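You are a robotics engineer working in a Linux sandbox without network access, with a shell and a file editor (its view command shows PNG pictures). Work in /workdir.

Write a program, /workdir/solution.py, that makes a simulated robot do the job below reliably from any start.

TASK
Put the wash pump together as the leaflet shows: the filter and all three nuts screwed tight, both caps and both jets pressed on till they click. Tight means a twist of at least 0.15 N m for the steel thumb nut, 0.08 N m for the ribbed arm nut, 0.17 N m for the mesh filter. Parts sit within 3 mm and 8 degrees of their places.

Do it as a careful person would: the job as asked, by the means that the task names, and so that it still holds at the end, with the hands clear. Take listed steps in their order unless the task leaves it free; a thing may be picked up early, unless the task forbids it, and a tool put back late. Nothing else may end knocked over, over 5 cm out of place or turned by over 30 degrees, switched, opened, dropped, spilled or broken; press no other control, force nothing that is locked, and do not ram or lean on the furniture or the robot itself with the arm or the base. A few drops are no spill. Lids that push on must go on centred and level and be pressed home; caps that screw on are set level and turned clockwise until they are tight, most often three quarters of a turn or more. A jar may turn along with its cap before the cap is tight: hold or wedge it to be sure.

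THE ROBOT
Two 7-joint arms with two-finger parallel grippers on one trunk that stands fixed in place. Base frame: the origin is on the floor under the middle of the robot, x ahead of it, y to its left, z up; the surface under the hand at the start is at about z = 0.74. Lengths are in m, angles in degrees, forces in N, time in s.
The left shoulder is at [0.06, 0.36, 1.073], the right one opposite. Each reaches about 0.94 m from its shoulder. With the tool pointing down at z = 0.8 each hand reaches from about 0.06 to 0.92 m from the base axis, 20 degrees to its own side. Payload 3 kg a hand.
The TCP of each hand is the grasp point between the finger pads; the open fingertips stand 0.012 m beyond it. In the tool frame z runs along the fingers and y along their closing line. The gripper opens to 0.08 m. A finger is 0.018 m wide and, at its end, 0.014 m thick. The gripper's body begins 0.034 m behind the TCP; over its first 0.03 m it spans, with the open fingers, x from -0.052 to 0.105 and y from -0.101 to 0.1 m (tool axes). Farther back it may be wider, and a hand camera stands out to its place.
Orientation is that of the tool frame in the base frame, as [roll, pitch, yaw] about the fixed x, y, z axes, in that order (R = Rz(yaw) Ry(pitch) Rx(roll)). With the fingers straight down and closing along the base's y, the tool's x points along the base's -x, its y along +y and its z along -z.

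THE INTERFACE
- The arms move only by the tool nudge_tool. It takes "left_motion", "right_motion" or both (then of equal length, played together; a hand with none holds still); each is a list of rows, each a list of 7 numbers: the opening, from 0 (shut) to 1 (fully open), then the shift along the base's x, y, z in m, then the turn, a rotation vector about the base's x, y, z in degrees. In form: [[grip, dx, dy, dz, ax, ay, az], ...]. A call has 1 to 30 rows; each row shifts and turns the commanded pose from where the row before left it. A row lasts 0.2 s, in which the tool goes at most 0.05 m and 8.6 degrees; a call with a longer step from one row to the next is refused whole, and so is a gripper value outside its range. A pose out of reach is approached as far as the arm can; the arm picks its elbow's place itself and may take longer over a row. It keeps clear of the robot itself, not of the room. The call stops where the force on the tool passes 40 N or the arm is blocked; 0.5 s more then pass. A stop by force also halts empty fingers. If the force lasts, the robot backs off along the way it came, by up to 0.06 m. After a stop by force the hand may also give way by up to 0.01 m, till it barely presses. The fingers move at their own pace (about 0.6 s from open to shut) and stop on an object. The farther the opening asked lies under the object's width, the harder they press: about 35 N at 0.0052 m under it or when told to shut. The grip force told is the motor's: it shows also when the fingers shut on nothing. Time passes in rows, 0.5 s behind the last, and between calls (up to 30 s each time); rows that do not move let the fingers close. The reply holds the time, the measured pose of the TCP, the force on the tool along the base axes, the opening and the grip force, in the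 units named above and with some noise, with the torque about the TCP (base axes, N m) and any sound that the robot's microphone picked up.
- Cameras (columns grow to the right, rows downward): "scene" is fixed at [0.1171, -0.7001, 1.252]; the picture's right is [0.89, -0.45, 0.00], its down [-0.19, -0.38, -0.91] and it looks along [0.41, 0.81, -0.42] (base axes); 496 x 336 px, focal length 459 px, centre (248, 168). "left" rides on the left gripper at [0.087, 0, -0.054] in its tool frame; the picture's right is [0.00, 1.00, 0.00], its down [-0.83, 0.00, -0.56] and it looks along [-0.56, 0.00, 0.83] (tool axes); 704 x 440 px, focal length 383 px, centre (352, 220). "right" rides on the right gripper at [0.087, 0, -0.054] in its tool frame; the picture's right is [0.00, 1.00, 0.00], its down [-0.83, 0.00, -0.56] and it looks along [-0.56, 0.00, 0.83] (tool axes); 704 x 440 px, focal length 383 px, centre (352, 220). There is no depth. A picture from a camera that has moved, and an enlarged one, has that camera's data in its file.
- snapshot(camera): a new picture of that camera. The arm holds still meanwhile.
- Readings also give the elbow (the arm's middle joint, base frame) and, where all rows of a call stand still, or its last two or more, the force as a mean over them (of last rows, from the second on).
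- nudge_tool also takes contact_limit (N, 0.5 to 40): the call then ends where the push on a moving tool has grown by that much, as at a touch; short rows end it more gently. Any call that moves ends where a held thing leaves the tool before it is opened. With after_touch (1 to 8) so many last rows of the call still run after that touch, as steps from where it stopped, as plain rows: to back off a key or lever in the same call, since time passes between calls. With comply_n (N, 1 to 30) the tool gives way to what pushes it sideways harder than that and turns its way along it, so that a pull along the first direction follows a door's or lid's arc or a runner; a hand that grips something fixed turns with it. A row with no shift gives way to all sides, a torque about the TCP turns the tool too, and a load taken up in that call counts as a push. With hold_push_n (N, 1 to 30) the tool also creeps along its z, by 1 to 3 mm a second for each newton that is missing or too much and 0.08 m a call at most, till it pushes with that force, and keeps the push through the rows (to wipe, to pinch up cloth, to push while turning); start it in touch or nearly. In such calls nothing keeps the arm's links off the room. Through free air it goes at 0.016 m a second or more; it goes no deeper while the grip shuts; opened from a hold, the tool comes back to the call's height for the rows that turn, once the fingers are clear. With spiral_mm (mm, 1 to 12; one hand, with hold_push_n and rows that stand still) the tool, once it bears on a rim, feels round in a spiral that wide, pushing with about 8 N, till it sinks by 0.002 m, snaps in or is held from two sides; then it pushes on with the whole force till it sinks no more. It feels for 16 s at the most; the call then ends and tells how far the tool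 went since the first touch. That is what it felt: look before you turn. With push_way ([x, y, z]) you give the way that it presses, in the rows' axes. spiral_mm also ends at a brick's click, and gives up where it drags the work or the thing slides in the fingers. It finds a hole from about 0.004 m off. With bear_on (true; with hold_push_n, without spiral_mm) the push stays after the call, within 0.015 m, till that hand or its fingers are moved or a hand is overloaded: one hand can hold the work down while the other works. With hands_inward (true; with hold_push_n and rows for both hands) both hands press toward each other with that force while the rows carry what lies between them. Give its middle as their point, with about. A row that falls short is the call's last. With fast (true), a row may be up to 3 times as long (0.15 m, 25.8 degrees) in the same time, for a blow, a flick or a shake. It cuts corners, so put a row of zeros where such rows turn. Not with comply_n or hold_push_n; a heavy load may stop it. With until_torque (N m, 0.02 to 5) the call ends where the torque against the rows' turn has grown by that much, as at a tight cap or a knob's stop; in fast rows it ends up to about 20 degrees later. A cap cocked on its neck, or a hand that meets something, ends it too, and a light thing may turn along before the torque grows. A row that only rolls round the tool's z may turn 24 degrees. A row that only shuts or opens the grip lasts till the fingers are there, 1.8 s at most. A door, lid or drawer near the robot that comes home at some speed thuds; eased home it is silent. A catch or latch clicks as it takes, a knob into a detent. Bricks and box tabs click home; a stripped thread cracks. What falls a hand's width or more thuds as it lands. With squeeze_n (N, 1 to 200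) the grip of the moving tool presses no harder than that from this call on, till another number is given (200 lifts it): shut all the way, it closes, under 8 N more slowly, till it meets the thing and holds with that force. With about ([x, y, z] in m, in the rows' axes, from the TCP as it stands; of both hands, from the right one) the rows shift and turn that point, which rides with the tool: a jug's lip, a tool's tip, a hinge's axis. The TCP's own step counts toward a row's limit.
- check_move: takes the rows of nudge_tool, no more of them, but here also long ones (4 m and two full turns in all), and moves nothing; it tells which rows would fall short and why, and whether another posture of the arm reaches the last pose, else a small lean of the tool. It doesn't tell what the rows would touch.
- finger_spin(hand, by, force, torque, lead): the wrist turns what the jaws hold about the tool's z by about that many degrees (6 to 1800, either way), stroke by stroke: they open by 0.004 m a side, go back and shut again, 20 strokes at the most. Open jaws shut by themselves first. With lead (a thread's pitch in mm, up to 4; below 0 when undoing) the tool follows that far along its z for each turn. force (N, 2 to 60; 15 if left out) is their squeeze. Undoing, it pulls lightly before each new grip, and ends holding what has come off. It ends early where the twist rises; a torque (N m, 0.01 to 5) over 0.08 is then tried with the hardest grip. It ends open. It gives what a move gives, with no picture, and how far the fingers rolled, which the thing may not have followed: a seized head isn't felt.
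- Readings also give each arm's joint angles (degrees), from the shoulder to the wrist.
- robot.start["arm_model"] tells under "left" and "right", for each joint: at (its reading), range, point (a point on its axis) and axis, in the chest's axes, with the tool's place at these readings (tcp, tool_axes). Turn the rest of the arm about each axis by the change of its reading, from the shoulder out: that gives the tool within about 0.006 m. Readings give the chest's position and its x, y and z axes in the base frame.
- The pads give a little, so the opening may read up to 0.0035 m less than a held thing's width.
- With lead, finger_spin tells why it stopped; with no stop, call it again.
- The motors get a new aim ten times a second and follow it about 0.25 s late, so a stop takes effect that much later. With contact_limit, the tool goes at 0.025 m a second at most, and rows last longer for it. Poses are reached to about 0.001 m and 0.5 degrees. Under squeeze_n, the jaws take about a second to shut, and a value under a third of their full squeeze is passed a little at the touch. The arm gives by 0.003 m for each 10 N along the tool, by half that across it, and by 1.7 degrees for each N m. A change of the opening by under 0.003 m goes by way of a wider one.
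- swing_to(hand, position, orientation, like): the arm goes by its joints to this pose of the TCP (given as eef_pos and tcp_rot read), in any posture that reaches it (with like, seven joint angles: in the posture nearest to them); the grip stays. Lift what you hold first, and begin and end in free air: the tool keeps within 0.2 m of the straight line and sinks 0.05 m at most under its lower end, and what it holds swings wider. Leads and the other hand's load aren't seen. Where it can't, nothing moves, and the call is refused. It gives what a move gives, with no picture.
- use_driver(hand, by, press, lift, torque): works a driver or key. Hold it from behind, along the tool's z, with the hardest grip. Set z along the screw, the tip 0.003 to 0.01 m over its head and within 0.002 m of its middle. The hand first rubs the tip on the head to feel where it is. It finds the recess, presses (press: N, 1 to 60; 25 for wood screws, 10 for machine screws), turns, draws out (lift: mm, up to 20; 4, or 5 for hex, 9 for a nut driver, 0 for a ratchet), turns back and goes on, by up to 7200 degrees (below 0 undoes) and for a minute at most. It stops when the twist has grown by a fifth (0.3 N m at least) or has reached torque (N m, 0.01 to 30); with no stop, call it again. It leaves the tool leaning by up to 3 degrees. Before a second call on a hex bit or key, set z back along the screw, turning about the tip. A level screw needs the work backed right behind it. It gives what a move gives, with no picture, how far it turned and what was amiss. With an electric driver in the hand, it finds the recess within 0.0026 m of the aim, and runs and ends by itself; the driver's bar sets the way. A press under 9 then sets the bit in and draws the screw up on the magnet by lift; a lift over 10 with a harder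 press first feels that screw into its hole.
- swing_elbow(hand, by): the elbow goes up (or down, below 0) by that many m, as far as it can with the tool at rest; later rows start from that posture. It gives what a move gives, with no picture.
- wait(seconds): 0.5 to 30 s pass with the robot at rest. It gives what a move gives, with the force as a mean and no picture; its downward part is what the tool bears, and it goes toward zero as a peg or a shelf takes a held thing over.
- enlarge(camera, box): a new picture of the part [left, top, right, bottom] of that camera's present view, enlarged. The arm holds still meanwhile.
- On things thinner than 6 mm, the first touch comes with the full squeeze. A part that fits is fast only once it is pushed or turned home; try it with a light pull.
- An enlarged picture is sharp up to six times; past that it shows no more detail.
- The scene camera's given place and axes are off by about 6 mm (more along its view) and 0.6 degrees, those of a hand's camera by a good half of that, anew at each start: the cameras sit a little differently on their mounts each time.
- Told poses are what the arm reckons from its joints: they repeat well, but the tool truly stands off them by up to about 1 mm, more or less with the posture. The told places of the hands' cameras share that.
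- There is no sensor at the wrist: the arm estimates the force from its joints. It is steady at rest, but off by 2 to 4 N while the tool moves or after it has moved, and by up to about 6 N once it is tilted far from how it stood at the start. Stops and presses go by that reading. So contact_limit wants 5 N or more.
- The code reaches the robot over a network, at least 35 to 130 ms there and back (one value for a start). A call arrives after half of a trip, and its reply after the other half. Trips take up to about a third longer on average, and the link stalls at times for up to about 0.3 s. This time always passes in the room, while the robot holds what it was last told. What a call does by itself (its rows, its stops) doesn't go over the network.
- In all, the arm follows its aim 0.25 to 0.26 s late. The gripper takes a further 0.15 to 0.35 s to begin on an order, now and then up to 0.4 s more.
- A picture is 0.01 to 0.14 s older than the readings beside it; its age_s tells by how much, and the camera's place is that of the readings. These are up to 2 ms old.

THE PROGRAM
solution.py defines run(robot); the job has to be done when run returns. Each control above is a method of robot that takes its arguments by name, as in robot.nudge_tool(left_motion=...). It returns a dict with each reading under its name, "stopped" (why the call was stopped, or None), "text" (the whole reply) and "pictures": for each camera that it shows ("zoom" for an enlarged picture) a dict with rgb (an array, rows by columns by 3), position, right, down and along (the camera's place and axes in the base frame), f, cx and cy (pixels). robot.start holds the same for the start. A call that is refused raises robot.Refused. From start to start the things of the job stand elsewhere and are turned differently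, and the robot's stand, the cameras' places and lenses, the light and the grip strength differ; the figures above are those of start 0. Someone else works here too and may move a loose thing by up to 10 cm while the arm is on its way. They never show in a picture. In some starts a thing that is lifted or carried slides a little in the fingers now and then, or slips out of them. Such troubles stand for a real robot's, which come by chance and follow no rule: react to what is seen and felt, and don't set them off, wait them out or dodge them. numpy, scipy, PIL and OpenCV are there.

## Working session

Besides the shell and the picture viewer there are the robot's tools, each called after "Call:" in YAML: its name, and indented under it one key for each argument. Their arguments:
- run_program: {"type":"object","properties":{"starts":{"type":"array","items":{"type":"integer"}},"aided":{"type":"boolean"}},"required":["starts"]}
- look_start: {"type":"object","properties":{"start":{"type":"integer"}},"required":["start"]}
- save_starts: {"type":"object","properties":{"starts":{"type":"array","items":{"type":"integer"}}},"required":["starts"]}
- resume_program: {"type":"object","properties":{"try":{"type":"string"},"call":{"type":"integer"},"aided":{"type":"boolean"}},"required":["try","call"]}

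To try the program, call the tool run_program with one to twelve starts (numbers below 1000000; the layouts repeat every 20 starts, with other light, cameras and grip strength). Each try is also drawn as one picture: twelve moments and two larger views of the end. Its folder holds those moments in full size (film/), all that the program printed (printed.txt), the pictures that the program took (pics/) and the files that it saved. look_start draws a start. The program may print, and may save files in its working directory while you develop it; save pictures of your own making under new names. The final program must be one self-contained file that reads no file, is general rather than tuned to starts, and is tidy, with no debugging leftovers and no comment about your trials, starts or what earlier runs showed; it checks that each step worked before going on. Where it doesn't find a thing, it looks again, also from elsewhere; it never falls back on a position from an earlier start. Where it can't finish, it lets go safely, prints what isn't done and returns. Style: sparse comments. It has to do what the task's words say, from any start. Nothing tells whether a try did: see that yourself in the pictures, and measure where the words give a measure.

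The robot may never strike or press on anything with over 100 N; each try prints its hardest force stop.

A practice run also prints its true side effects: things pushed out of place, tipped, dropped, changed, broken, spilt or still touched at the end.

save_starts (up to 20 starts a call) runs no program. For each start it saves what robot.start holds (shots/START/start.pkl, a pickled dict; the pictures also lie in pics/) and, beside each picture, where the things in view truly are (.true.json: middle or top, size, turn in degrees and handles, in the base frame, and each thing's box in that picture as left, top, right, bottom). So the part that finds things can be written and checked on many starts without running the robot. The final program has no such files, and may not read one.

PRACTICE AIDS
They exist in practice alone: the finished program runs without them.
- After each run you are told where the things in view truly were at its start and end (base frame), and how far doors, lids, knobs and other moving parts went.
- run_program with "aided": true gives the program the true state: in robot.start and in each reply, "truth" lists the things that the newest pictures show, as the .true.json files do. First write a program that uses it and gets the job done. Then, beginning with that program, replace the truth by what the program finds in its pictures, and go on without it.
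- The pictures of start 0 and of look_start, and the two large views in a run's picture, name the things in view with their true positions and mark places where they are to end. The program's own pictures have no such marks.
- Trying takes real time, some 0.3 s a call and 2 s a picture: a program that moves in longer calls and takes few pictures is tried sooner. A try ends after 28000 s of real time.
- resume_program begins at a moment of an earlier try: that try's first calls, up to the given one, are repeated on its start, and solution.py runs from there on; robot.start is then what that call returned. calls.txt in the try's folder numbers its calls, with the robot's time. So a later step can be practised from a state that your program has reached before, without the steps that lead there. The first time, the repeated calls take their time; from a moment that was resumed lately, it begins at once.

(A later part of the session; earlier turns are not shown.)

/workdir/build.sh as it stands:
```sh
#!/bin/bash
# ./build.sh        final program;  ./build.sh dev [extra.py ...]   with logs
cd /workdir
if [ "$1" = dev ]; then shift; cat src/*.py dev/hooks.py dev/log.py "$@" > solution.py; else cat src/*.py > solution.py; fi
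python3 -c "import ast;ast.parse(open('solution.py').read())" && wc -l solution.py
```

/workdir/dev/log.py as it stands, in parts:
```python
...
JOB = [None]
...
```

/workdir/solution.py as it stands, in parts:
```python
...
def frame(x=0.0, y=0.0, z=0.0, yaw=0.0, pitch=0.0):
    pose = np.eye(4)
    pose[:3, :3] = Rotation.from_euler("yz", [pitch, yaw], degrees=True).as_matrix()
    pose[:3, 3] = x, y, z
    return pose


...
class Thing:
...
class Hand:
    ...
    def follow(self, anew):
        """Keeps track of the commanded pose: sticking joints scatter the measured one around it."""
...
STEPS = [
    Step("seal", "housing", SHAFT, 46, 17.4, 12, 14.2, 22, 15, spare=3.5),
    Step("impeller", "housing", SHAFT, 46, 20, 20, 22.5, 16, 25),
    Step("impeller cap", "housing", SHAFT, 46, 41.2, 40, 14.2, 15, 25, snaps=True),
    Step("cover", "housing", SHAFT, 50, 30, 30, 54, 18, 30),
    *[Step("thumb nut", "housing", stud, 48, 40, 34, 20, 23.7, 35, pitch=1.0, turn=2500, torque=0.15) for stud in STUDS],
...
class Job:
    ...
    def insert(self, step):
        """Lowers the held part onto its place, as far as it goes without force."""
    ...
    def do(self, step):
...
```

```bash
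cd /workdir && ls runs/052_start1081/pics | sed -n 100,170p | tr '\n' ' '; cat src/e_plan.py; cat dev/res.py; cat dev/y7.py; cat dev/log.py
```

```text
142_zoom.png 146_left.json 146_left.png 149_zoom.json 149_zoom.png 151_left.json 151_left.png 153_left.json 153_left.png 156_left.json 156_left.png 159_left.json 159_left.png 160_left.json 160_left.png 166_left.json 166_left.png 167_left.json 167_left.png 172_right.json 172_right.png 174_zoom.json 174_zoom.png 176_zoom.json 176_zoom.png 178_zoom.json 178_zoom.png 182_right.json 182_right.png 184_right.json 184_right.png 185_zoom.json 185_zoom.png 193_right.json 193_right.png 194_zoom.json 194_zoom.png 245_right.json 245_right.png 246_zoom.json 246_zoom.png 250_right.json 250_right.png 252_zoom.json 252_zoom.png 255_zoom.json 255_zoom.png 257_zoom.json 257_zoom.png 262_right.json 262_right.png 264_right.json 264_right.png 266_right.json 266_right.png 269_left.json 269_left.png 271_left.json 271_left.png 274_left.json 274_left.png 276_zoom.json 276_zoom.png 279_zoom.json 279_zoom.png 281_zoom.json 281_zoom.png 288_left.json 288_left.png 290_left.json 290_left.png 

# ---------------------------------------------------------------- keeping clear

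def silhouettes(view, things, margin):
    """The pixels that the things cover, with a margin in mm."""
    mask = np.zeros(view.rgb.shape[:2], np.uint8)
    for shape, pose in things:
        feet = shape.tops * [1, 1, 0]
        uv = view.project(apply(pose, np.vstack([shape.tops, feet])))
        hull = cv2.convexHull(np.clip(uv, -3000, 3000).astype(np.int32))
        cv2.fillConvexPoly(mask, hull, 1)
        cv2.polylines(mask, [hull], True, 1, int(min(2 * margin / view.pixel(pose[:3, 3]), 99)) + 1)
    return mask


class Terrain:
    """The mat, and whatever stands on or beside it that is not part of the job."""
    CELL = 4.0

    def __init__(self, views, things):
        self.cells = grid(*AREA, self.CELL, TABLE)
        mat, strange, shown = np.zeros((3, *self.cells.shape[:2]), bool)
        for view in views:
            seen, empty, known = self.read(view, things)
            mat, strange, shown = mat | seen & empty, strange | seen & ~empty & ~known, shown | seen
        blocked = cv2.morphologyEx(np.uint8(~mat & (strange | ~shown)), cv2.MORPH_OPEN, np.ones((2, 2), np.uint8))
        self.free = blocked == 0

        # What rises behind the mat may be a leaning leaflet; what lies beside it is taken for a mound.
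        index = np.arange(blocked.shape[1])
        last_free = np.maximum.accumulate(np.where(self.free, index, -1), axis=1)
        behind = np.where(last_free < 0, 0, index - last_free)
        beside = cv2.distanceTransform(blocked, cv2.DIST_L2, 3)
        across = self.free.sum(1, keepdims=True) * self.CELL > 200
        depth = np.where(across, behind, beside) * self.CELL
        heights = np.minimum(np.where(across, 18, -4) + 1.5 * depth, 270)
        self.tops = (self.cells + heights[..., None] * [0, 0, 1])[depth > 0]

    def read(self, view, things):
        uv, seen = flattened(view, self.cells)
        return seen, sample(bare(view.tints), uv) > 0.5, sample(silhouettes(view, things, 4), uv) > 0

    def changed(self, view, things, near):
        """Whether the picture shows something new on the mat near that point."""
        seen, empty, known = self.read(view, things)
        doubtful = cv2.dilate(np.uint8(~self.free), np.ones((19, 19), np.uint8)) > 0
        new = seen & ~empty & ~known & ~doubtful & (norm(self.cells[..., :2] - near[:2], axis=2) < 120)
        # Glare has a strange colour too, but no sharp outline.
        colours = np.ascontiguousarray(view.tints[..., 1:])
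        sharp = norm(cv2.morphologyEx(colours, cv2.MORPH_GRADIENT, np.ones((5, 5), np.uint8)), axis=2) > 0.11
        sharp = cv2.dilate(np.uint8(sharp & (silhouettes(view, things, 4) == 0)), np.ones((15, 15), np.uint8))
        new = cv2.erode(np.uint8(new), np.ones((3, 3), np.uint8)) > 0
        return np.sum(new & (sample(sharp, flattened(view, self.cells)[0]) > 0)) >= 2

    def forget(self, part):
        """Clears what a fallen part has added to the obstacles."""
        reach = np.hypot(part.shape.half.min(), part.shape.height / 2) + 8
        self.tops = self.tops[norm(self.tops[:, :2] - part.place[:2], axis=1) > reach]
        self.free |= norm(self.cells[..., :2] - part.place[:2], axis=2) <= reach

    def room(self, things):
        """Each cell's distance from the nearest thing or edge."""
        free = np.uint8(self.free)
        for shape, pose in things:
            cols, rows = np.round((apply(pose, shape.tops)[:, :2] - AREA[0]) / self.CELL).astype(int).T
            free[np.clip(rows, 0, free.shape[0] - 1), np.clip(cols, 0, free.shape[1] - 1)] = 0
        return cv2.distanceTransform(free, cv2.DIST_L2, 5) * self.CELL


def hand_boxes(opening):
    """The hand's underside: from x, to x, from |y|, to |y|, height."""
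    inner = opening / 2
    return np.array([(-9, 9, inner, inner + 14.5, -12), (-10, 10, inner, inner + 21, 5), (-11, 11, inner, inner + 27, 14),
                     (-21, 21, 0, 102, 34), (-33, 33, 0, 105, 56), (28, 53, 0, 18, 42), (-106, -73, 0, 23, 46),
                     (-75, 0, 0, 16, 60), (-55, 55, 0, 55, 100)])


def clearances(tops, point, opening, yaws, sight=0.0, pitch=0.0):
    """The room that the hand has at that point for each yaw, up to 12 mm. Whatever would
    hide a thing of radius sight from the camera counts against it as well."""
    tops = tops - point
    tops = tops[(np.hypot(tops[:, 0], tops[:, 1]) < 125 + 2 * abs(pitch)) & (tops[:, 2] > -20)]
    x0, x1, y0, y1, low = hand_boxes(opening).T[..., None]
    rooms = []
    for yaw in yaws:
        x, y, z = apply(inv(frame(yaw=yaw, pitch=pitch)), tops).T
        dx, dy = np.maximum(np.maximum(x0 - x, x - x1), 0), np.maximum(np.maximum(y0 - abs(y), abs(y) - y1), 0)
        gaps = np.sqrt(dx ** 2 + dy ** 2 + (2 * np.maximum(low - z, 0)) ** 2)
        room = gaps.min(initial=12.0) - 2 * np.log1p(np.sum(gaps == 0))
        hidden = (abs(y) < sight) & (x < -sight) & (x > -90) & (z > -x - sight - 12)
        rooms.append(room * (1 - 0.4 * min(hidden.sum() / 12, 1)) if room > 0 else room)
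    return np.array(rooms)


def lowest(pitch):
    """The least height of the hand over the ground at that pitch."""
    return 2 + 12 * np.cos(np.radians(pitch)) + 9 * np.sin(np.radians(abs(pitch)))


def safe_height(tops, pose, opening, load):
    """The height at which the hand, placed and turned like the pose, clears everything.
    load is the radius of what it holds and how far that hangs down."""
    tops = tops[norm(tops[:, :2] - pose[:2, 3], axis=1) < 140]
    x, y, z = apply(frame(yaw=-heading(pose)), tops - [*pose[:2, 3], 0]).T
    x0, x1, _, y1, low = np.vstack([hand_boxes(opening), (-load[0], load[0], 0, load[0], -load[1])]).T[..., None]
    under = (x > x0 - 15) & (x < x1 + 15) & (abs(y) < y1 + 15)
    return (z - low)[under].max(initial=TABLE + max(load[1], 12)) + 22

# ======== restore a Job from a state file
def restore(robot, path):
    d = pickle.load(open(path, 'rb'))
    s = Job(robot); JOB[0] = s
    s.todo = STEPS[len(STEPS) - d['todo']:]
    s.pump = [Thing(*t) for t in d['pump']]; s.loose = [Thing(*t) for t in d['loose']]
    s.terrain = Terrain.__new__(Terrain); s.terrain.__dict__.update(d['terrain'])
    for h, m in zip(s.hands, d['mounts']):
        h.mount, h.calibrated = m, True; h.follow(True)
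    s.hand = [h for h in s.hands if h.name == d['hand']][0]; s.stale = False
    return s

def run(robot):
    s = restore(robot, '/workdir/runs/046_start1045/state_116.pkl')
    part = [t for t in s.loose if t.name == 'cover'][0]
    s.hand = s.hands[1]; s.stale = True; s.surveys = 1
    s.todo = s.todo[:1]
    _find = Job.find_parts
    def find_parts(s, g):
        keep = s.todo; s.todo = STEPS[3:]; s.lost = s.lost or [part]; _find(s, g); s.todo = keep
    Job.find_parts = find_parts
    _fetch = Job.fetch
    def fetch(s, step, first=[1]):
        if first and first.pop():
            for p in [t for t in s.loose if t.name == step.name]: s.stand_up(step, p)
        _fetch(s, step)
    Job.fetch = fetch
    s.run()

# ======== dev log
import traceback
T0 = time.time(); LOG = open('log.txt', 'w', buffering=1); CALLS = [0]; STATE = {}
def log(*a): print('%4d t%.0f' % (CALLS[0], STATE.get('clock', 0)), *a, file=LOG)
def say(*a): log(*a); print(*a)
_call = Hand.call
def call(h, control, **kw):
    try: r = _call(h, control, **kw)
    except Exception as e:
        log('REFUSED', control, e); raise
    CALLS[0] += 1; STATE['clock'] = r.get('clock', STATE.get('clock', 0))
    if r.get('truth'): STATE['truth'] = r['truth']
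    if control not in ('snapshot', 'enlarge'):
        extra = [l for l in r['text'].split('\n') if not l.startswith(('left_', 'right_', 'chest', 'clock', 'stopped', 'stops so')) and 'joints allow' not in l]
        rows = kw.get(h.name + '_motion', [])
        log('   ', h.name[0], control[:5], len(rows), {k: v for k, v in kw.items() if 'motion' not in k and k != 'hand'} or '', show(h.pose), 'gap %.1f/%.0f' % (h.gap, r[h.name + '_grip_force']), r[h.name + '_ft_force'], r[h.name + '_ft_torque'], (r['stopped'] or '')[:90], [e[:160] for e in extra] or '')
    return r
Hand.call = call
def truth(name, near=None):
    c = [(p, t) for t in STATE.get('truth', []) for n, p in true_poses([t]) if n == name]
    if not c: return '-'
    p, t = min(c, key=lambda c: norm(c[0][:3, 3] - near) if near is not None else 0)
    return 'TRUE(%.0f %.0f %.0f yaw %.0f tilt %.0f)' % (*p[:3, 3], heading(p), t['tilt'])
_fit2 = fit
def fit(views, shape, pose, slack, reach=2.0, screens=()):
    out, share = _fit2(views, shape, pose, slack, reach, screens)
    name = ([k for k, s in SHAPES.items() if s is shape] + ['housing'])[0]
    inhand = np.allclose(views[0].tool, np.eye(4))
    world = JOB[0].hand.pose @ out if inhand else out
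    log('    fit#%d v%d' % (_count[0], getattr(views[0], 'n', 0)), name, show(out), '%.2f' % share, show(world) if inhand else '', truth(name, world[:3, 3]))
    return out, share
JOB = [None]
_rp = resting_pose
def resting_pose(views, part, screens):
    global fit
    keep, fit = fit, _fit
    try: r = _rp(views, part, screens)
    finally: fit = keep
    log('  resting v%d share %.2f' % (views[-1].n, r[2])); return r
def traced(name, after=None):
    f = getattr(Job, name)
    def g(s, *a, **k):
        JOB[0] = s; log(name, *[getattr(x, 'name', '') for x in a])
        try: r = f(s, *a, **k)
        except Exception as e:
            log('  !', name, repr(e)); raise
        if after: after(s, r, *a)
        return r
    setattr(Job, name, g)
traced('locate', lambda s, r, p: log('  rest', None if r is None else round(tilt(r)), show(p.pose), truth(p.name, p.place)))
traced('bench', lambda s, r, p: log('  bench', show(r)))
for n in ('stand_up', 'shift', 'survey', 'put_down', 'press_with_fingertips', 'set_on_anew', 'line_up_arm', 'draw_off'): traced(n)
traced('screw', lambda s, r, *a: (log if r else say)('  tight', r, truth('housing')))
traced('calibrate', lambda s, r: log('  mount', np.round(s.hand.mount[:3, 3] - MOUNT[:3, 3], 2), np.round(turn_between(MOUNT, s.hand.mount), 2)))
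traced('find_parts', lambda s, r, g: [log('  found', t.name, show(t.pose)) for t in s.loose])
traced('pick', lambda s, r, *a: log('  grasp', show(s.grasp), 'seen', show(s.grasp_seen)))
traced('check_grasp', lambda s, r: log('  grasp', show(s.grasp), 'seen', show(s.grasp_seen)))
traced('insert', lambda s, r, step: log('  depth %.1f' % s.depth(step)))
traced('press', lambda s, r: log('  clicked', r))
traced('inspect', lambda s, r, step: (log('  over %.2f' % r), STATE.__setitem__('over', r)))
_do = Job.do
def do(s, step):
    JOB[0] = s
    ok = _do(s, step)
    (log if ok else say)('%s %s %s over %.1f call %d t%.0f real %.0f' % ('ok  ' if ok else 'FAIL', step.name, s.hand.name[0], STATE.get('over', 99), CALLS[0], STATE['clock'], time.time() - T0))
    pickle.dump(dict(todo=len(s.todo) - 1, pump=[(t.name, t.pose) for t in s.pump], loose=[(t.name, t.pose) for t in s.loose], terrain=s.terrain and s.terrain.__dict__, hand=s.hand.name,
                     mounts=[h.mount for h in s.hands]), open('state_%d.pkl' % CALLS[0], 'wb'))
    return ok or (GO_ON and any(t.name == step.name for t in s.pump))
Job.do = do
GO_ON = False
_look = Hand.look
def look(h, *a, **k):
    v = _look(h, *a, **k); v.n = STATE['views'] = STATE.get('views', 0) + 1
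    if SAVE:
        os.makedirs('views', exist_ok=True); s = JOB[0]
        pickle.dump(dict(hand=h.name, tool=v.tool, gap=v.gap, mount=h.mount, png=cv2.imencode('.png', v.rgb, [cv2.IMWRITE_PNG_COMPRESSION, 1])[1], f=v.f, cx=v.centre[0] + .5, cy=v.centre[1] + .5, truth=STATE.get('truth'),
            pump=[(t.name, t.pose) for t in s.pump], loose=[(t.name, t.pose) for t in s.loose], held=s.held and (s.held.name, s.grasp)), open('views/%d.pkl' % v.n, 'wb'))
    return v
Hand.look = look
_changed = Terrain.changed
def changed(t, view, things, near):
    r = _changed(t, view, things, near)
    if r:
        log('  changed v%d' % view.n); pickle.dump(t.__dict__, open('views/%d_terrain.pkl' % view.n, 'wb'))
    return r
Terrain.changed = changed
START = int(os.getcwd().split('start')[-1]) if 'start' in os.getcwd() else -1
_run = run
def run(robot):
    try: _run(robot)
    except Exception:
        log(traceback.format_exc()); print(traceback.format_exc()[-400:])
```

```bash
cd /workdir && cat src/c_hand.py; cat src/d_find.py; ls runs/052_start1081/film; sed -n 260,330p runs/052_start1081/calls.txt | tr '\n' ';'
```

```text
# ---------------------------------------------------------------- moving

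REST = ((0, 0, 0), (0, 0, 0))


class Hand:
    """One arm with its gripper and camera."""

    def __init__(self, robot, name, readings):
        self.robot, self.name, self.readings = robot, name, readings
        self.side = 1 if name == "left" else -1
        self.shoulder = 1000 * np.add(robot.start["arm_model"][name]["point"][0], robot.start["chest position"])
        self.mount, self.calibrated = MOUNT, False
        self.clicked, self.popped, self.failures = False, False, []
        self.rest = frame(380, 500 * self.side, TABLE + 320)
        self.opening, self.yaw, self.aim, self.start = self.gap, 0.0, self.pose, self.pose

    @property
    def pose(self):
        pose = np.eye(4)
        pose[:3, :3] = Rotation.from_euler("xyz", self.readings[self.name + "_tcp_rot"], degrees=True).as_matrix()
        pose[:3, 3] = self.position
        return pose @ FLIP

    @property
    def position(self):
        return 1000 * np.array(self.readings[self.name + "_eef_pos"])

    @property
    def gap(self):
        return 1000 * self.readings[self.name + "_finger_gap"]

    @property
    def force(self):
        return np.array(self.readings[self.name + "_ft_force"])

    def distance(self, point):
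        return norm(np.asarray(point)[..., :2] - self.shoulder[:2], axis=-1)

    def strain(self, point, turns=0.0):
        """How unwillingly the arm works at that point, turned so far from its easy yaw."""
        distance = self.distance(point)
        awkward = 0.003 * max(distance - 730, 0) ** 2 + 0.004 * max(305 - distance, 0) ** 2
        crossed = 0.12 * max(-self.side * point[1] - 240, 0)
        failed = [heading(pose) - self.easy_yaw(point) for pose in self.failures if norm(pose[:2, 3] - point[:2]) < 50]
        again = np.any([abs(wrap(turns - turn)) < 35 for turn in failed], axis=0)
        return 0.004 * distance + awkward + crossed + (turns / 90) ** 2 + 5 * len(failed) + 6 * again

    def easy_yaw(self, point):
        """The yaw at that point which puts the wrist in the middle of its range."""
        dx, dy = np.asarray(point)[:2] - self.shoulder[:2]
        return np.degrees(np.arctan2(dy, dx)) - 45 * self.side

    def within_reach(self, pose):
        """The pose, shifted if the arm would be stretched or folded up there."""
        x, y, z = apply(inv(pose), self.shoulder)
        to_wrist = np.hypot(np.hypot(x, y) - 88, z - 207)
        excess = to_wrist - np.clip(to_wrist, 240, 690)
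        return moved(pose, (self.shoulder - pose[:3, 3]) * [1, 1, 0] * excess / self.distance(pose[:3, 3]))

    def call(self, control, **arguments):
        reply = getattr(self.robot, control)(**arguments)
        self.readings.update({key: value for key, value in reply.items() if key.startswith(("left_", "right_"))})
        for sound in re.findall(r"snap|pop", " ".join(re.findall(r"heard:.*", reply["text"]))):
            self.clicked = sound == "snap"
            self.popped |= sound == "pop"
        return reply

    def play(self, rows, **options):
        """Runs rows of (shift, turn), or of (shift, turn, opening)."""
        table = []
        for shift, turn, *opening in rows:
            self.opening = float(np.clip(opening[0] if opening else self.opening, 0, 80))
            table.append([self.opening / 80, *(np.array(shift) / 1000).tolist(), *np.array(turn, float).tolist()])
        for first in range(0, len(table), 30):
            reply = self.call("nudge_tool", **{self.name + "_motion": table[first:first + 30]}, **options)
            for shift, turn, *_ in rows[first:first + 30]:
                self.aim = moved(self.aim, shift, turn)
            self.follow(reply["stopped"] or options.keys() & {"hold_push_n", "comply_n"})
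            if reply["stopped"]:
                break
        return reply

    def follow(self, anew):
        """Keeps track of the commanded pose: sticking joints scatter the measured one around it."""
        pose = self.pose
        shift, turn = pose[:3, 3] - self.aim[:3, 3], turn_between(self.aim, pose)
        gain = 1.0 if anew or norm(shift) > 2.5 or norm(turn) > 2 else 0.2
        self.aim = moved(self.aim, gain * shift, gain * turn)
        wrist = self.readings[self.name + "_joint angles"][6]
        guess = self.easy_yaw(pose[:3, 3]) + self.side * (wrist + 45)
        self.yaw = guess + wrap(heading(pose) - guess)

    def rows_to(self, *poses, pace=48.0):
        """Rows through the poses; each yaw is reached the way that the wrist can go."""
        rows, pose, yaw = [], self.aim, self.yaw
        for goal in poses:
            easy = self.easy_yaw(goal[:3, 3])
            spin = wrap(heading(goal) - yaw)
            if abs(yaw + spin - easy) > 165:
                spin = easy + wrap(heading(goal) - easy) - yaw
            lean = turn_between(moved(pose, turn=(0, 0, spin)), goal)
            shift = goal[:3, 3] - pose[:3, 3]
            count = int(max(norm(shift) / pace, np.hypot(spin, norm(lean)) / 8.2)) + 1
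            start = pose
            for k in np.arange(1, count + 1) / count:
                step = moved(moved(start, turn=(0, 0, spin)), turn=k * lean)
                step = moved(step, k * shift, (0, 0, (k - 1) * spin))
                rows.append((step[:3, 3] - pose[:3, 3], turn_between(pose, step)))
                pose = step
            yaw += spin
        return rows

    def move(self, *poses, opening=None, pace=48.0, **options):
        if opening is not None:
            self.opening = min(opening, 80.0)
        return self.play(self.rows_to(*poses, pace=pace) + [REST] * (not options), **options)

    def is_at(self, pose):
        return norm(self.position - pose[:3, 3]) < 4 and norm(turn_between(self.pose, pose)) < 3

    def swing(self, pose):
        angles = Rotation.from_matrix((pose @ FLIP)[:3, :3]).as_euler("xyz", degrees=True)
        self.call("swing_to", hand=self.name, position=(pose[:3, 3] / 1000).tolist(), orientation=angles.tolist())
        self.follow(True)

    def grip(self, opening, **options):
        return self.play([(*REST, opening)], **options)

    def look(self, points=None, margin=6.0):
        """A picture, enlarged to the given points if there are any."""
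        if points is not None:
            local = apply(inv(self.pose @ self.mount), points)
            uv = np.array([WIDTH, HEIGHT]) / 2 + FOCUS * local[:, :2] / np.maximum(local[:, 2:], 1)
            size = np.ptp(uv, axis=0) + 2 * margin * FOCUS / max(local[:, 2].min(), 30)
            size = np.array([WIDTH, HEIGHT]) * max(size[0] / WIDTH, size[1] / HEIGHT, 0.25)
            if size[0] < 0.9 * WIDTH:
                corner = np.clip((uv.min(0) + uv.max(0) - size) / 2, 0, np.array([WIDTH, HEIGHT]) - size)
                box = [int(v) for v in (*corner, *(corner + size))]
                return View(self, self.call("enlarge", camera=self.name, box=box)["pictures"]["zoom"])
        return View(self, self.call("snapshot", camera=self.name)["pictures"][self.name])


def aimed_at(point, distance, yaw, pitch=0.0):
    """The hand's pose that has the point in the middle of the picture."""
    pose = frame(yaw=yaw, pitch=pitch)
    return moved(pose, np.asarray(point) - apply(pose @ MOUNT, (0, 0, distance)))


def corners(shape, pose):
    x, y = shape.half
    return apply(pose, [(i * x, j * y, z) for i in (1, -1) for j in (1, -1) for z in (0, shape.height)])


# ---------------------------------------------------------------- finding things on the mat

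# The heights at which a thing shows its outline best, and its colour against the mat's: brightness, red, blue.
LOOKS = {
    "housing": ([30.0], (0.0, 0.08, 0.17)),
    "seal": ([8.0], (-0.5, 0.44, -0.11)),
    "impeller": ([2.0], (0.15, 0.1, 0.08)),
    "impeller cap": ([9.5], (-0.15, 0.39, 0.67)),
    "cover": ([3.8], (-0.4, -0.32, 0.6)),
    "thumb nut": ([17.8], (0.3, 0.09, 0.13)),
    "valve": ([13.6, 33.5], (-1.1, 0.04, 0.08)),
    "valve cap": ([23.8], (0.03, 0.58, 0.35)),
    "filter": ([45.6], (-0.85, 0.07, 0.11)),
    "strainer": ([22.6], (0.25, -0.01, 0.2)),
    "thrust ring": ([9.8], (0.0, 0.19, -0.75)),
    "spray arm": ([9.1], (0.4, 0.09, 0.13)),
    "arm nut": ([14.6], (-0.65, 0.09, 0.14)),
    "jet": ([10.2], (-0.15, 0.5, -0.46)),
}
AREA = np.array([[120.0, -620.0], [1040.0, 620.0]])


def likeness(tints, colour):
    off = tints - np.float32(colour)
    spread = 0.045 + 0.2 * np.hypot(*colour[1:])
    return np.exp(-0.5 * ((off[..., 0] / 0.4) ** 2 + (off[..., 1] ** 2 + off[..., 2] ** 2) / spread ** 2))


def bare(tints):
    """How surely each pixel shows the mat."""
    off = np.hypot(tints[..., 1] + tints[..., 2], 0.6 * (tints[..., 1] - tints[..., 2]))
    return np.clip((0.15 - off) / 0.05, 0, 1) * (tints[..., 0] > -0.8)


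def grid(low, high, cell, z):
    xs, ys = np.arange(low[0], high[0], cell), np.arange(low[1], high[1], cell)
    return np.stack(np.meshgrid(xs, ys, [z]), -1)[:, :, 0]


def flattened(view, points):
    """Where the points of a level grid lie in the picture, and which of them it shows."""
    uv = view.project(points).astype(np.float32)
    return uv, cv2.remap(view.open_pixels, uv[..., 0], uv[..., 1], cv2.INTER_NEAREST) > 0


def stencils(shape, level, cell, yaw):
    """The thing's outline, face and surround at that height, as seen from above."""
    size = int((norm(shape.half) if shape.period else shape.radius) / cell + 12 / cell)
    points = grid([-size * cell] * 2, [(size + 0.5) * cell] * 2, cell, level - 0.7)
    face = shape.holds(apply(frame(yaw=-yaw), points)).astype(np.uint8)
    edges = shape.edges[abs(shape.edges[:, 2] - level) < 1.6]
    places, along = apply(frame(yaw=yaw), edges[:, :3]), apply(frame(yaw=yaw), edges[:, 3:])
    outline = np.zeros(face.shape + (2,), np.float32)
    np.add.at(outline, tuple(np.round(places[:, 1::-1] / cell + size).astype(int).T), -doubled(along[:, :2]) / len(edges))
    body = cv2.fillConvexPoly(face.copy(), cv2.convexHull(cv2.findNonZero(face)), 1)
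    away = cv2.distanceTransform(1 - body, cv2.DIST_L2, 3) * cell
    surround = (away > 3) & (away < 9)
    return outline, np.float32(face / face.sum()), np.float32(surround / surround.sum())


def match(views, shape, colour, points, level, cell, yaws):
    """How well the thing would explain the pictures at each point of a level grid, and at which yaw."""
    layers, counts = np.zeros(points.shape[:2] + (4,), np.float32), np.full(points.shape[:2], 1e-3, np.float32)
    for view in views:
        uv, seen = flattened(view, points)
        seen &= sample(view.masked, uv) == 0
        tints = sample(view.tints, uv)
        field = edge_field(sample(view.image, uv), 3 * view.grain + 2)
        ground = likeness(tints, LOOKS["housing"][1]) if points[0, 0, 2] - level > TABLE + 1 else bare(tints)
        layers += np.dstack([field, likeness(tints, colour), ground]) * seen[..., None]
        counts += seen
    layers = [np.ascontiguousarray(layers[..., k] / counts) for k in range(4)]
    best, best_yaw = np.zeros(counts.shape, np.float32), np.zeros(counts.shape)
    for yaw in yaws:
        outline, face, surround = stencils(shape, level, cell, yaw)
        edge = sum(cv2.filter2D(layers[k], -1, np.ascontiguousarray(outline[..., k])) for k in (0, 1))
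        score = np.maximum(edge, 0) * cv2.filter2D(layers[2], -1, face) * (0.25 + cv2.filter2D(layers[3], -1, surround))
        best_yaw[score > best] = yaw
        best = np.maximum(best, score)
    return best, best_yaw


def spot(views, name, count=5, ground=TABLE):
    """The likeliest places of a thing in one hand's pictures, as (score, thing)."""
    shape, (levels, colour) = SHAPES[name], LOOKS[name]
    cell, yaws = (2.5, range(0, shape.period, 4)) if shape.period >= 180 else (1.25, [0])
    middles = np.array([view.aim_point() for view in views])
    low, high = np.maximum(middles.min(0) - 330, AREA[0]), np.minimum(middles.max(0) + 330, AREA[1])
    scores = 1.0
    for level in levels:
        points = grid(low, high, cell, ground + level)
        score, yaw = match(views, shape, colour, points, level, cell, yaws)
        scores = scores * cv2.dilate(score, np.ones((len(levels),) * 2)) ** (1 / len(levels))
    found = []
    for _ in range(count):
        row, col = np.unravel_index(scores.argmax(), scores.shape)
        found.append((float(scores[row, col]), Thing(name, frame(*points[row, col, :2], ground, yaw[row, col]))))
        cv2.circle(scores, (int(col), int(row)), int(max(shape.half.min(), 14) / cell), 0, -1)
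    return found


def resting_pose(views, part, screens):
    """Tries each way in which the part can lie, or else lean on something. Returns its place on the ground,
    its pose there and the share of its edges that were found."""
    # The inner edges on the two ends count several times: often they alone tell the ends apart.
    marked, matches = copy.copy(part.shape), []
    r, z = norm(marked.edges[:, :2], axis=1), marked.edges[:, 2]
    telling = (r < marked.radius - 1.5) & (np.minimum(z, marked.height - z) < 1)
    marked.edges = np.vstack([marked.edges] + [marked.edges[telling]] * 3)
    propped = [part.shape.leaning(lean) for lean in (15, 30, 45, 60, 120, 140, 160) if part.shape.period < 180]
    for k, rest in enumerate(part.shape.rests + propped):
        if k == len(part.shape.rests) and max(match[3] for match in matches) > 0.5:
            break
        shape, lying = Assembly([(marked, rest)], frame()), 5 < tilt(rest) < 170
        turns = range(0, 360, 12) if lying else range(0, part.shape.period or 1, 3)
        for view in views:
            start = search(view, shape, part.pose, max(24, 0.55 * marked.height), turns, screens)
            for turn in (0, 180)[:1 + lying]:
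                place, share = fit(views, shape, start @ frame(yaw=turn), (3, 3, 0.7, 2, 2, 8), 2.5, screens)
                count = sum(len(other.edges_of(shape, place, screens)) for other in views)
                matches.append(((share - 0.28) * count ** 0.5, upright(place, part.ground), rest, share))
    return max(matches, key=lambda match: match[0])[1:]
00_0s.png
01_46s.png
02_84s.png
03_121s.png
04_172s.png
05_215s.png
06_303s.png
07_380s.png
08_539s.png
09_747s.png
10_860s.png
11_1010s.png
260 432.1 s snapshot;261 434.0 s nudge_tool;262 434.0 s snapshot;263 451.0 s nudge_tool;264 456.4 s nudge_tool;265 456.5 s enlarge;266 460.3 s nudge_tool;267 460.4 s enlarge;268 464.2 s nudge_tool;269 464.3 s enlarge;270 474.7 s nudge_tool;271 476.9 s nudge_tool;272 477.9 s nudge_tool;273 481.4 s nudge_tool;274 481.5 s snapshot;275 483.1 s nudge_tool;276 483.1 s snapshot;277 484.7 s nudge_tool;278 484.8 s snapshot;279 487.0 s nudge_tool;280 489.8 s nudge_tool;281 489.9 s snapshot;282 491.5 s nudge_tool;283 491.6 s snapshot;284 493.1 s nudge_tool;285 493.2 s snapshot;286 511.4 s nudge_tool;287 511.5 s enlarge;288 515.3 s nudge_tool;289 515.4 s enlarge;290 519.2 s nudge_tool;291 519.3 s enlarge;292 525.7 s nudge_tool;293 531.3 s nudge_tool;294 532.4 s nudge_tool;295 533.6 s nudge_tool;296 534.6 s nudge_tool;297 535.7 s nudge_tool;298 537.1 s nudge_tool;299 539.3 s nudge_tool;300 539.4 s snapshot;301 541.0 s nudge_tool;302 541.0 s snapshot;303 543.0 s nudge_tool;304 543.1 s snapshot;305 545.5 s nudge_tool;306 548.5 s nudge_tool;307 548.6 s snapshot;308 550.2 s nudge_tool;309 550.2 s snapshot;310 552.0 s nudge_tool;311 552.0 s snapshot;312 569.7 s nudge_tool;313 572.6 s nudge_tool;314 574.2 s nudge_tool;315 574.3 s enlarge;316 578.1 s nudge_tool;317 578.2 s enlarge;318 582.0 s nudge_tool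;319 582.0 s enlarge;320 593.0 s nudge_tool;321 594.2 s nudge_tool;322 595.4 s nudge_tool;323 596.4 s nudge_tool;324 597.5 s nudge_tool;325 598.9 s nudge_tool;326 601.5 s nudge_tool;327 601.5 s snapshot;328 603.1 s nudge_tool;329 603.2 s snapshot;330 604.8 s nudge_tool;
```

```bash
cd /workdir && ls runs/052_start1081/pics/*.png | sed -n 80,173p | xargs -n1 basename | tr '\n' ' '; cat mont.py | head -20; cd runs/052_start1081/pics; python3 /workdir/mont.py /tmp/m.png 3 0.7 276_zoom.png 279_zoom.png 281_zoom.png 250_right.png 257_zoom.png 288_left.png
```

```text
274_left.png 276_zoom.png 279_zoom.png 281_zoom.png 288_left.png 290_left.png 292_left.png 296_right.png 298_right.png 300_right.png 304_zoom.png 306_zoom.png 308_zoom.png 314_left.png 316_left.png 318_left.png 321_right.png 323_right.png 325_right.png 328_zoom.png 330_zoom.png 332_zoom.png 342_right.png 344_right.png 346_right.png 349_left.png 351_left.png 353_left.png 358_zoom.png 360_zoom.png 362_zoom.png 371_right.png 373_right.png 375_right.png 378_left.png 380_left.png 382_left.png 385_zoom.png 387_zoom.png 389_zoom.png 396_left.png 398_left.png 400_left.png 403_right.png 405_right.png 408_right.png 410_zoom.png 412_zoom.png 414_zoom.png 424_right.png 426_right.png 428_right.png 431_left.png 433_left.png 435_left.png 438_zoom.png 440_zoom.png 442_zoom.png 449_left.png 451_left.png 453_left.png 456_right.png 458_right.png 460_right.png 463_zoom.png 465_zoom.png 467_zoom.png 476_right.png 478_right.png 480_right.png 483_left.png 485_left.png 487_left.png 491_zoom.png 493_zoom.png 495_zoom.png 501_left.png 503_left.png 505_left.png 508_right.png 510_right.png 512_right.png 515_zoom.png 517_zoom.png 519_zoom.png 527_right.png 529_right.png 531_right.png 534_left.png 536_left.png 538_left.png 541_zoom.png 543_zoom.png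 548_zoom.png import sys,glob,cv2,numpy as np
# usage: mont.py out cols scale files...
out,cols,sc=sys.argv[1],int(sys.argv[2]),float(sys.argv[3]); fs=sys.argv[4:]
ims=[]
for f in fs:
    im=cv2.imread(f); 
    if '_scene' not in f and '/pics/' in f: im=np.ascontiguousarray(im[::-1,::-1])
    im=cv2.resize(im,None,fx=sc,fy=sc,interpolation=cv2.INTER_AREA)
    cv2.putText(im,f.split('/')[-1][:-4],(3,14),0,0.45,(0,255,255),1); ims.append(im)
h=max(i.shape[0] for i in ims); w=max(i.shape[1] for i in ims)
W=np.zeros((h*((len(ims)+cols-1)//cols),w*cols,3),np.uint8)
for k,i in enumerate(ims): W[h*(k//cols):h*(k//cols)+i.shape[0],w*(k%cols):w*(k%cols)+i.shape[1]]=i
cv2.imwrite(out,W)
```

View /tmp/m.png

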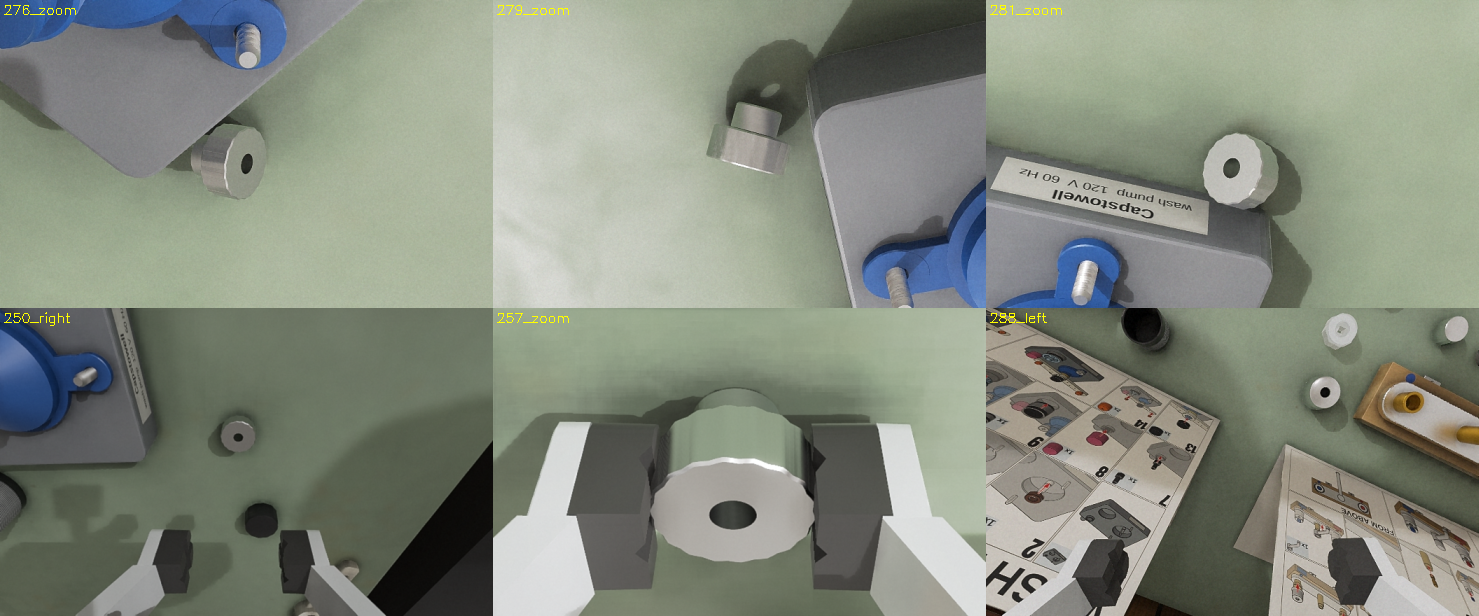

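```bash
cd /workdir && export OPENBLAS_NUM_THREADS=1 && cat > dev/y9.py <<'EOF'

def run(robot):
    s = Job(robot); JOB[0] = s
    H = frame(566, -104, 740, -78) @ frame(y=-10)
    s.pump = [Thing('housing', H)] + [Thing(t.name, H @ frame(*t.site, t.home)) for t in STEPS[:5]]
    s.todo = STEPS[5:]
    global TRIES
    TRIES = 4
    for h in s.hands: h.follow(True)
    print(s.do(s.todo[0]))
EOF
./build.sh dev dev/y9.py; python3 - <<'EOF'
import sys; sys.path.insert(0,'/workdir')
import solution as S
H=S.frame(566,-104,740,-78)@S.frame(y=-10)
for t in S.STEPS[:6]: print(t.name,(H@S.frame(*t.site,t.home))[:3,3])
EOF
```

```text
1800 solution.py
seal [548.94161481 -71.84395088 752.        ]
impeller [548.94161481 -71.84395088 760.        ]
impeller cap [548.94161481 -71.84395088 780.        ]
cover [548.94161481 -71.84395088 770.        ]
thumb nut [595.89269965 -61.86418972 774.        ]
thumb nut [501.99052998 -81.82371204 774.        ]
```

Call:
resume_program:
  try: "052_start1081"
  call: 225
  aided: false

```text
start 1081: the program ran to its end; ended at 614 s after 119 calls; force stops 0; side effects: washpump cover is still touched; picture: runs/053_start1081/film.png
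truly, at the start (base frame, m): pump housing middle [0.566, -0.104, 0.764], turned -78.0 degrees; shaft seal middle [0.418, 0.201, 0.744], turned -108.0 degrees; pump impeller middle [0.475, 0.063, 0.75], turned -22.0 degrees; pump cover middle [0.553, 0.181, 0.778], turned 138.0 degrees; thrust ring middle [0.331, -0.284, 0.745], turned 134.0 degrees; spare spray arm middle [0.29, 0.182, 0.749], turned -99.0 degrees; drain valve middle [0.614, -0.239, 0.757], turned 147.0 degrees; coarse strainer middle [0.48, -0.321, 0.759], turned 125.0 degrees; impeller cap middle [0.354, -0.034, 0.745], turned -98.0 degrees; steel thumb nut middle [0.409, -0.258, 0.749], turned -118.0 degrees; steel thumb nut middle [0.418, -0.05, 0.749], turned 36.0 degrees; ribbed arm nut middle [0.383, 0.035, 0.748], turned 106.0 degrees; spray jet middle [0.276, -0.183, 0.746], turned 153.0 degrees; spray jet middle [0.576, -0.286, 0.746], turned 123.0 degrees; valve cap middle [0.366, -0.186, 0.752], turned 50.0 degrees; mesh filter middle [0.614, 0.05, 0.763], turned 90.0 degrees
truly, at the end (base frame, m): pump housing middle [0.566, -0.104, 0.764], turned -78.0 degrees; pump cover middle [0.549, -0.072, 0.808], turned 103.0 degrees; thrust ring middle [0.331, -0.284, 0.745], turned 134.0 degrees; spare spray arm middle [0.29, 0.182, 0.749], turned -99.0 degrees; drain valve middle [0.614, -0.239, 0.757], turned 147.0 degrees; coarse strainer middle [0.48, -0.321, 0.759], turned 125.0 degrees; steel thumb nut middle [0.595, -0.062, 0.783], turned -170.0 degrees; steel thumb nut middle [0.46, -0.047, 0.75], turned 62.0 degrees; ribbed arm nut middle [0.383, 0.035, 0.748], turned 106.0 degrees; spray jet middle [0.276, -0.183, 0.746], turned 153.0 degrees; spray jet middle [0.576, -0.286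, 0.746], turned 123.0 degrees; valve cap middle [0.366, -0.186, 0.752], turned 50.0 degrees; mesh filter middle [0.614, 0.05, 0.763], turned 90.0 degrees; wash pump leaflet middle [0.778, -0.023, 0.873], turned -91.0 degrees; red cartridge middle [0.42, 0.26, 0.763], turned -90.0 degrees; blue button middle [0.355, 0.26, 0.747], turned -90.0 degrees
thumb nut: the thumb nut is not where it was
thumb nut: the hand met something
thumb nut: the hand met something
thumb nut: the hand met something
FAIL thumb nut l over 99.0 call 119 t614 real 651
False
```

```bash
cd /workdir && grep -v "fit#" runs/053_start1081/log.txt | grep -A22 "stand_up thumb" | cut -c1-230 | head -90
```

```text
  64 t475 stand_up thumb nut thumb nut
  64 t475 locate thumb nut
  65 t493     l nudge 24  (488.30 -74.90 876.90 | -0.09 0.05 148.7) gap 80.1/0 [-2.0, -1.9, -1.3] [0.15, -0.18, -0.04]  
  67 t497     l nudge 16  (457.60 -16.00 878.50 | 0.00 0.10 -91.4) gap 80.1/0 [-1.3, -1.5, -0.9] [0.19, -0.18, 0.09]  
  69 t501     l nudge 16  (423.30 -72.00 878.70 | -0.06 0.31 28.7) gap 80.1/0 [-0.3, -0.3, -0.8] [0.15, 0.08, 0.15]  
  70 t501   resting v29 share 0.73
  70 t501   rest 59 (459.60 -47.21 740.00 | -0.00 0.00 71.1) -
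  70 t501 bench thumb nut
  70 t501   bench (376.00 -60.00 740.00 | 0.00 0.00 -123.0)
  70 t501 shift thumb nut thumb nut    
  71 t507     l nudge 7  (459.30 -46.80 804.20 | -0.00 -0.32 -18.7) gap 35.1/0 [-0.7, -0.5, -0.3] [0.08, -0.1, 0.05]  
  72 t508     l nudge 1 {'contact_limit': 15} (458.60 -46.90 787.00 | 0.03 -0.22 -18.6) gap 35.1/0 [-0.9, -0.5, 0.6] [0.11, -0.04, 0.11]  
  73 t509     l nudge 2  (458.90 -47.20 787.50 | -0.00 -0.32 -18.6) gap 35.1/0 [-1.0, -1.6, 1.0] [0.09, -0.17, 0.09]  
  74 t510     l nudge 1 {'contact_limit': 12} (458.90 -47.30 782.10 | 0.09 -0.35 -18.6) gap 35.1/0 [0.0, 0.7, 0.8] [-0.13, -0.06, 0.18] stopped in row 1 (left hand): the force on the tool changed by as much as was asked; the c 
  74 t510   ! shift Trouble('the hand met something')
  74 t510   ! stand_up Trouble('the hand met something')
  74 t510 survey
  75 t512     l nudge 4  (459.20 -47.10 896.20 | -0.03 -0.09 -19.1) gap 35.1/0 [-0.9, -1.9, -0.9] [0.16, -0.13, -0.03]  
  76 t514     l nudge 10  (714.40 217.70 1067.90 | -9.21 19.18 25.1) gap 79.8/0 [-2.3, -1.8, 0.7] [0.32, -0.11, 0.01]  
  78 t516     l nudge 5  (543.70 217.30 1068.10 | -9.20 19.39 25.1) gap 79.8/0 [-1.4, -1.8, 0.7] [0.24, -0.01, 0.08]  
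  80 t518     l nudge 5  (373.10 217.60 1067.60 | -9.23 19.38 25.2) gap 79.8/0 [0.5, 0.2, 0.5] [-0.08, 0.12, 0.17]  
  82 t520     l nudge 7  (380.20 500.30 1060.30 | 0.40 0.10 -0.1) gap 79.8/0 [-1.6, -0.6, -0.1] [-0.07, -0.12, 0.01]  
  83 t523     r nudge 11  (713.90 -217.30 1067.50 | 9.03 19.57 -25.3) gap 80.1/0 [-1.0, -0.2, -0.9] [-0.11, -0.07, -0.13]  
--
  88 t526 stand_up thumb nut thumb nut
  88 t526 locate thumb nut
  89 t540     r nudge 7  (419.70 -49.50 878.40 | -0.17 0.22 -7.3) gap 80.1/0 [-0.7, -0.8, 0.2] [0.12, -0.1, -0.12]  
  91 t544     r nudge 16  (470.90 -88.30 878.00 | 0.18 0.08 113.0) gap 80.1/0 [-0.6, 0.6, 0.6] [-0.12, -0.07, -0.14]  
  93 t548     r nudge 16  (478.70 -23.90 878.30 | 0.28 0.04 -127.5) gap 80.1/0 [0.0, -0.6, 0.3] [0.05, 0.12, -0.23]  
  94 t548   resting v38 share 0.60
  94 t548   rest 59 (460.87 -45.84 740.00 | -0.00 0.00 72.4) -
  94 t548 bench thumb nut
  94 t548   bench (376.00 -60.00 740.00 | -0.00 0.00 133.5)
  94 t548 shift thumb nut thumb nut    
  95 t557     r nudge 21  (460.30 -49.70 853.40 | 0.09 0.29 72.5) gap 33.3/0 [0.0, -0.1, -1.2] [0.04, 0.02, -0.07]  
  96 t560     r nudge 2 {'contact_limit': 15} (460.70 -49.20 811.80 | 0.05 -1.17 72.4) gap 33.3/0 [-2.3, -1.4, 2.5] [-0.02, -0.19, -0.15] stopped in row 2 (right hand): the force on the tool changed by as much as was asked; the  
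  96 t560   ! shift Trouble('the hand met something')
  96 t560   ! stand_up Trouble('the hand met something')
  96 t560 survey
  97 t561     r nudge 3  (460.40 -49.70 878.90 | 0.32 0.00 72.3) gap 33.3/0 [-0.1, 0.5, -1.0] [0.0, -0.05, -0.18]  
  98 t564     r nudge 11  (701.40 -202.80 1067.80 | -0.01 21.74 0.3) gap 80.1/0 [-1.8, 0.3, -0.4] [-0.04, -0.23, -0.12]  
 100 t566     r nudge 5  (540.70 -199.50 1067.80 | 0.04 21.18 -0.1) gap 80.1/0 [-1.2, 0.7, 0.2] [-0.06, -0.14, -0.11]  
 102 t568     r nudge 5  (370.90 -199.90 1068.40 | -0.03 21.46 -0.2) gap 80.1/0 [-0.7, -0.3, -0.1] [0.01, -0.16, -0.15]  
 104 t570     r nudge 8  (380.30 -500.70 1059.60 | -0.00 -0.00 0.2) gap 80.1/0 [-1.1, 0.3, -0.1] [0.02, -0.15, -0.15]  
 105 t573     l nudge 11  (701.20 202.30 1067.30 | 0.10 21.18 0.0) gap 79.8/0 [-0.5, 0.8, -0.5] [0.29, 0.21, 0.21]  
 107 t574     l nudge 5  (541.60 200.30 1069.00 | 0.12 21.56 0.2) gap 79.8/0 [0.1, -2.2, 0.3] [0.32, 0.07, -0.07]  
 109 t576     l nudge 5  (370.40 199.60 1067.20 | -0.30 21.65 0.0) gap 79.8/0 [-0.3, -2.1, 1.3] [0.35, -0.15, 0.06]  
--
 110 t576 stand_up thumb nut thumb nut
 110 t576 locate thumb nut
 111 t595     l nudge 30  (475.60 -85.50 880.60 | 0.14 -0.04 118.3) gap 79.8/0 [-1.2, 0.2, 1.7] [-0.03, -0.08, 0.11]  
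 112 t596     l nudge 1  (475.80 -85.40 880.90 | 0.10 -0.18 118.6) gap 79.8/0 [-1.9, -1.9, 1.5] [0.37, -0.14, 0.25]  
 114 t600     l nudge 16  (476.20 -22.60 880.30 | -0.10 -0.17 -121.1) gap 79.8/0 [-0.6, -0.3, -0.4] [0.05, -0.14, 0.11]  
 116 t604     l nudge 16  (419.00 -52.20 877.00 | -0.10 0.00 -1.3) gap 79.8/0 [-0.5, -0.5, -1.3] [0.24, 0.13, 0.08]  
 117 t604   resting v47 share 0.82
 117 t604   rest 59 (459.80 -47.03 740.00 | -0.00 0.00 70.8) -
 117 t604 bench thumb nut
 117 t604   bench (376.00 -44.00 740.00 | 0.00 0.00 -142.0)
 117 t604 shift thumb nut thumb nut    
 118 t612     l nudge 15  (457.90 -50.20 833.40 | 0.06 -0.13 -109.2) gap 33.9/0 [-0.3, 0.2, -0.5] [-0.04, 0.15, -0.01]  
 119 t614     l nudge 1 {'contact_limit': 15} (459.00 -49.60 809.30 | -0.74 -1.22 -109.1) gap 33.9/0 [-1.7, 0.3, 1.7] [0.06, -0.38, 0.23] stopped in row 1 (left hand): the force on the tool changed by as much as was asked; the c 
 119 t614   ! shift Trouble('the hand met something')
 119 t614   ! stand_up Trouble('the hand met something')
 119 t614 FAIL thumb nut l over 99.0 call 119 t614 real 651
```

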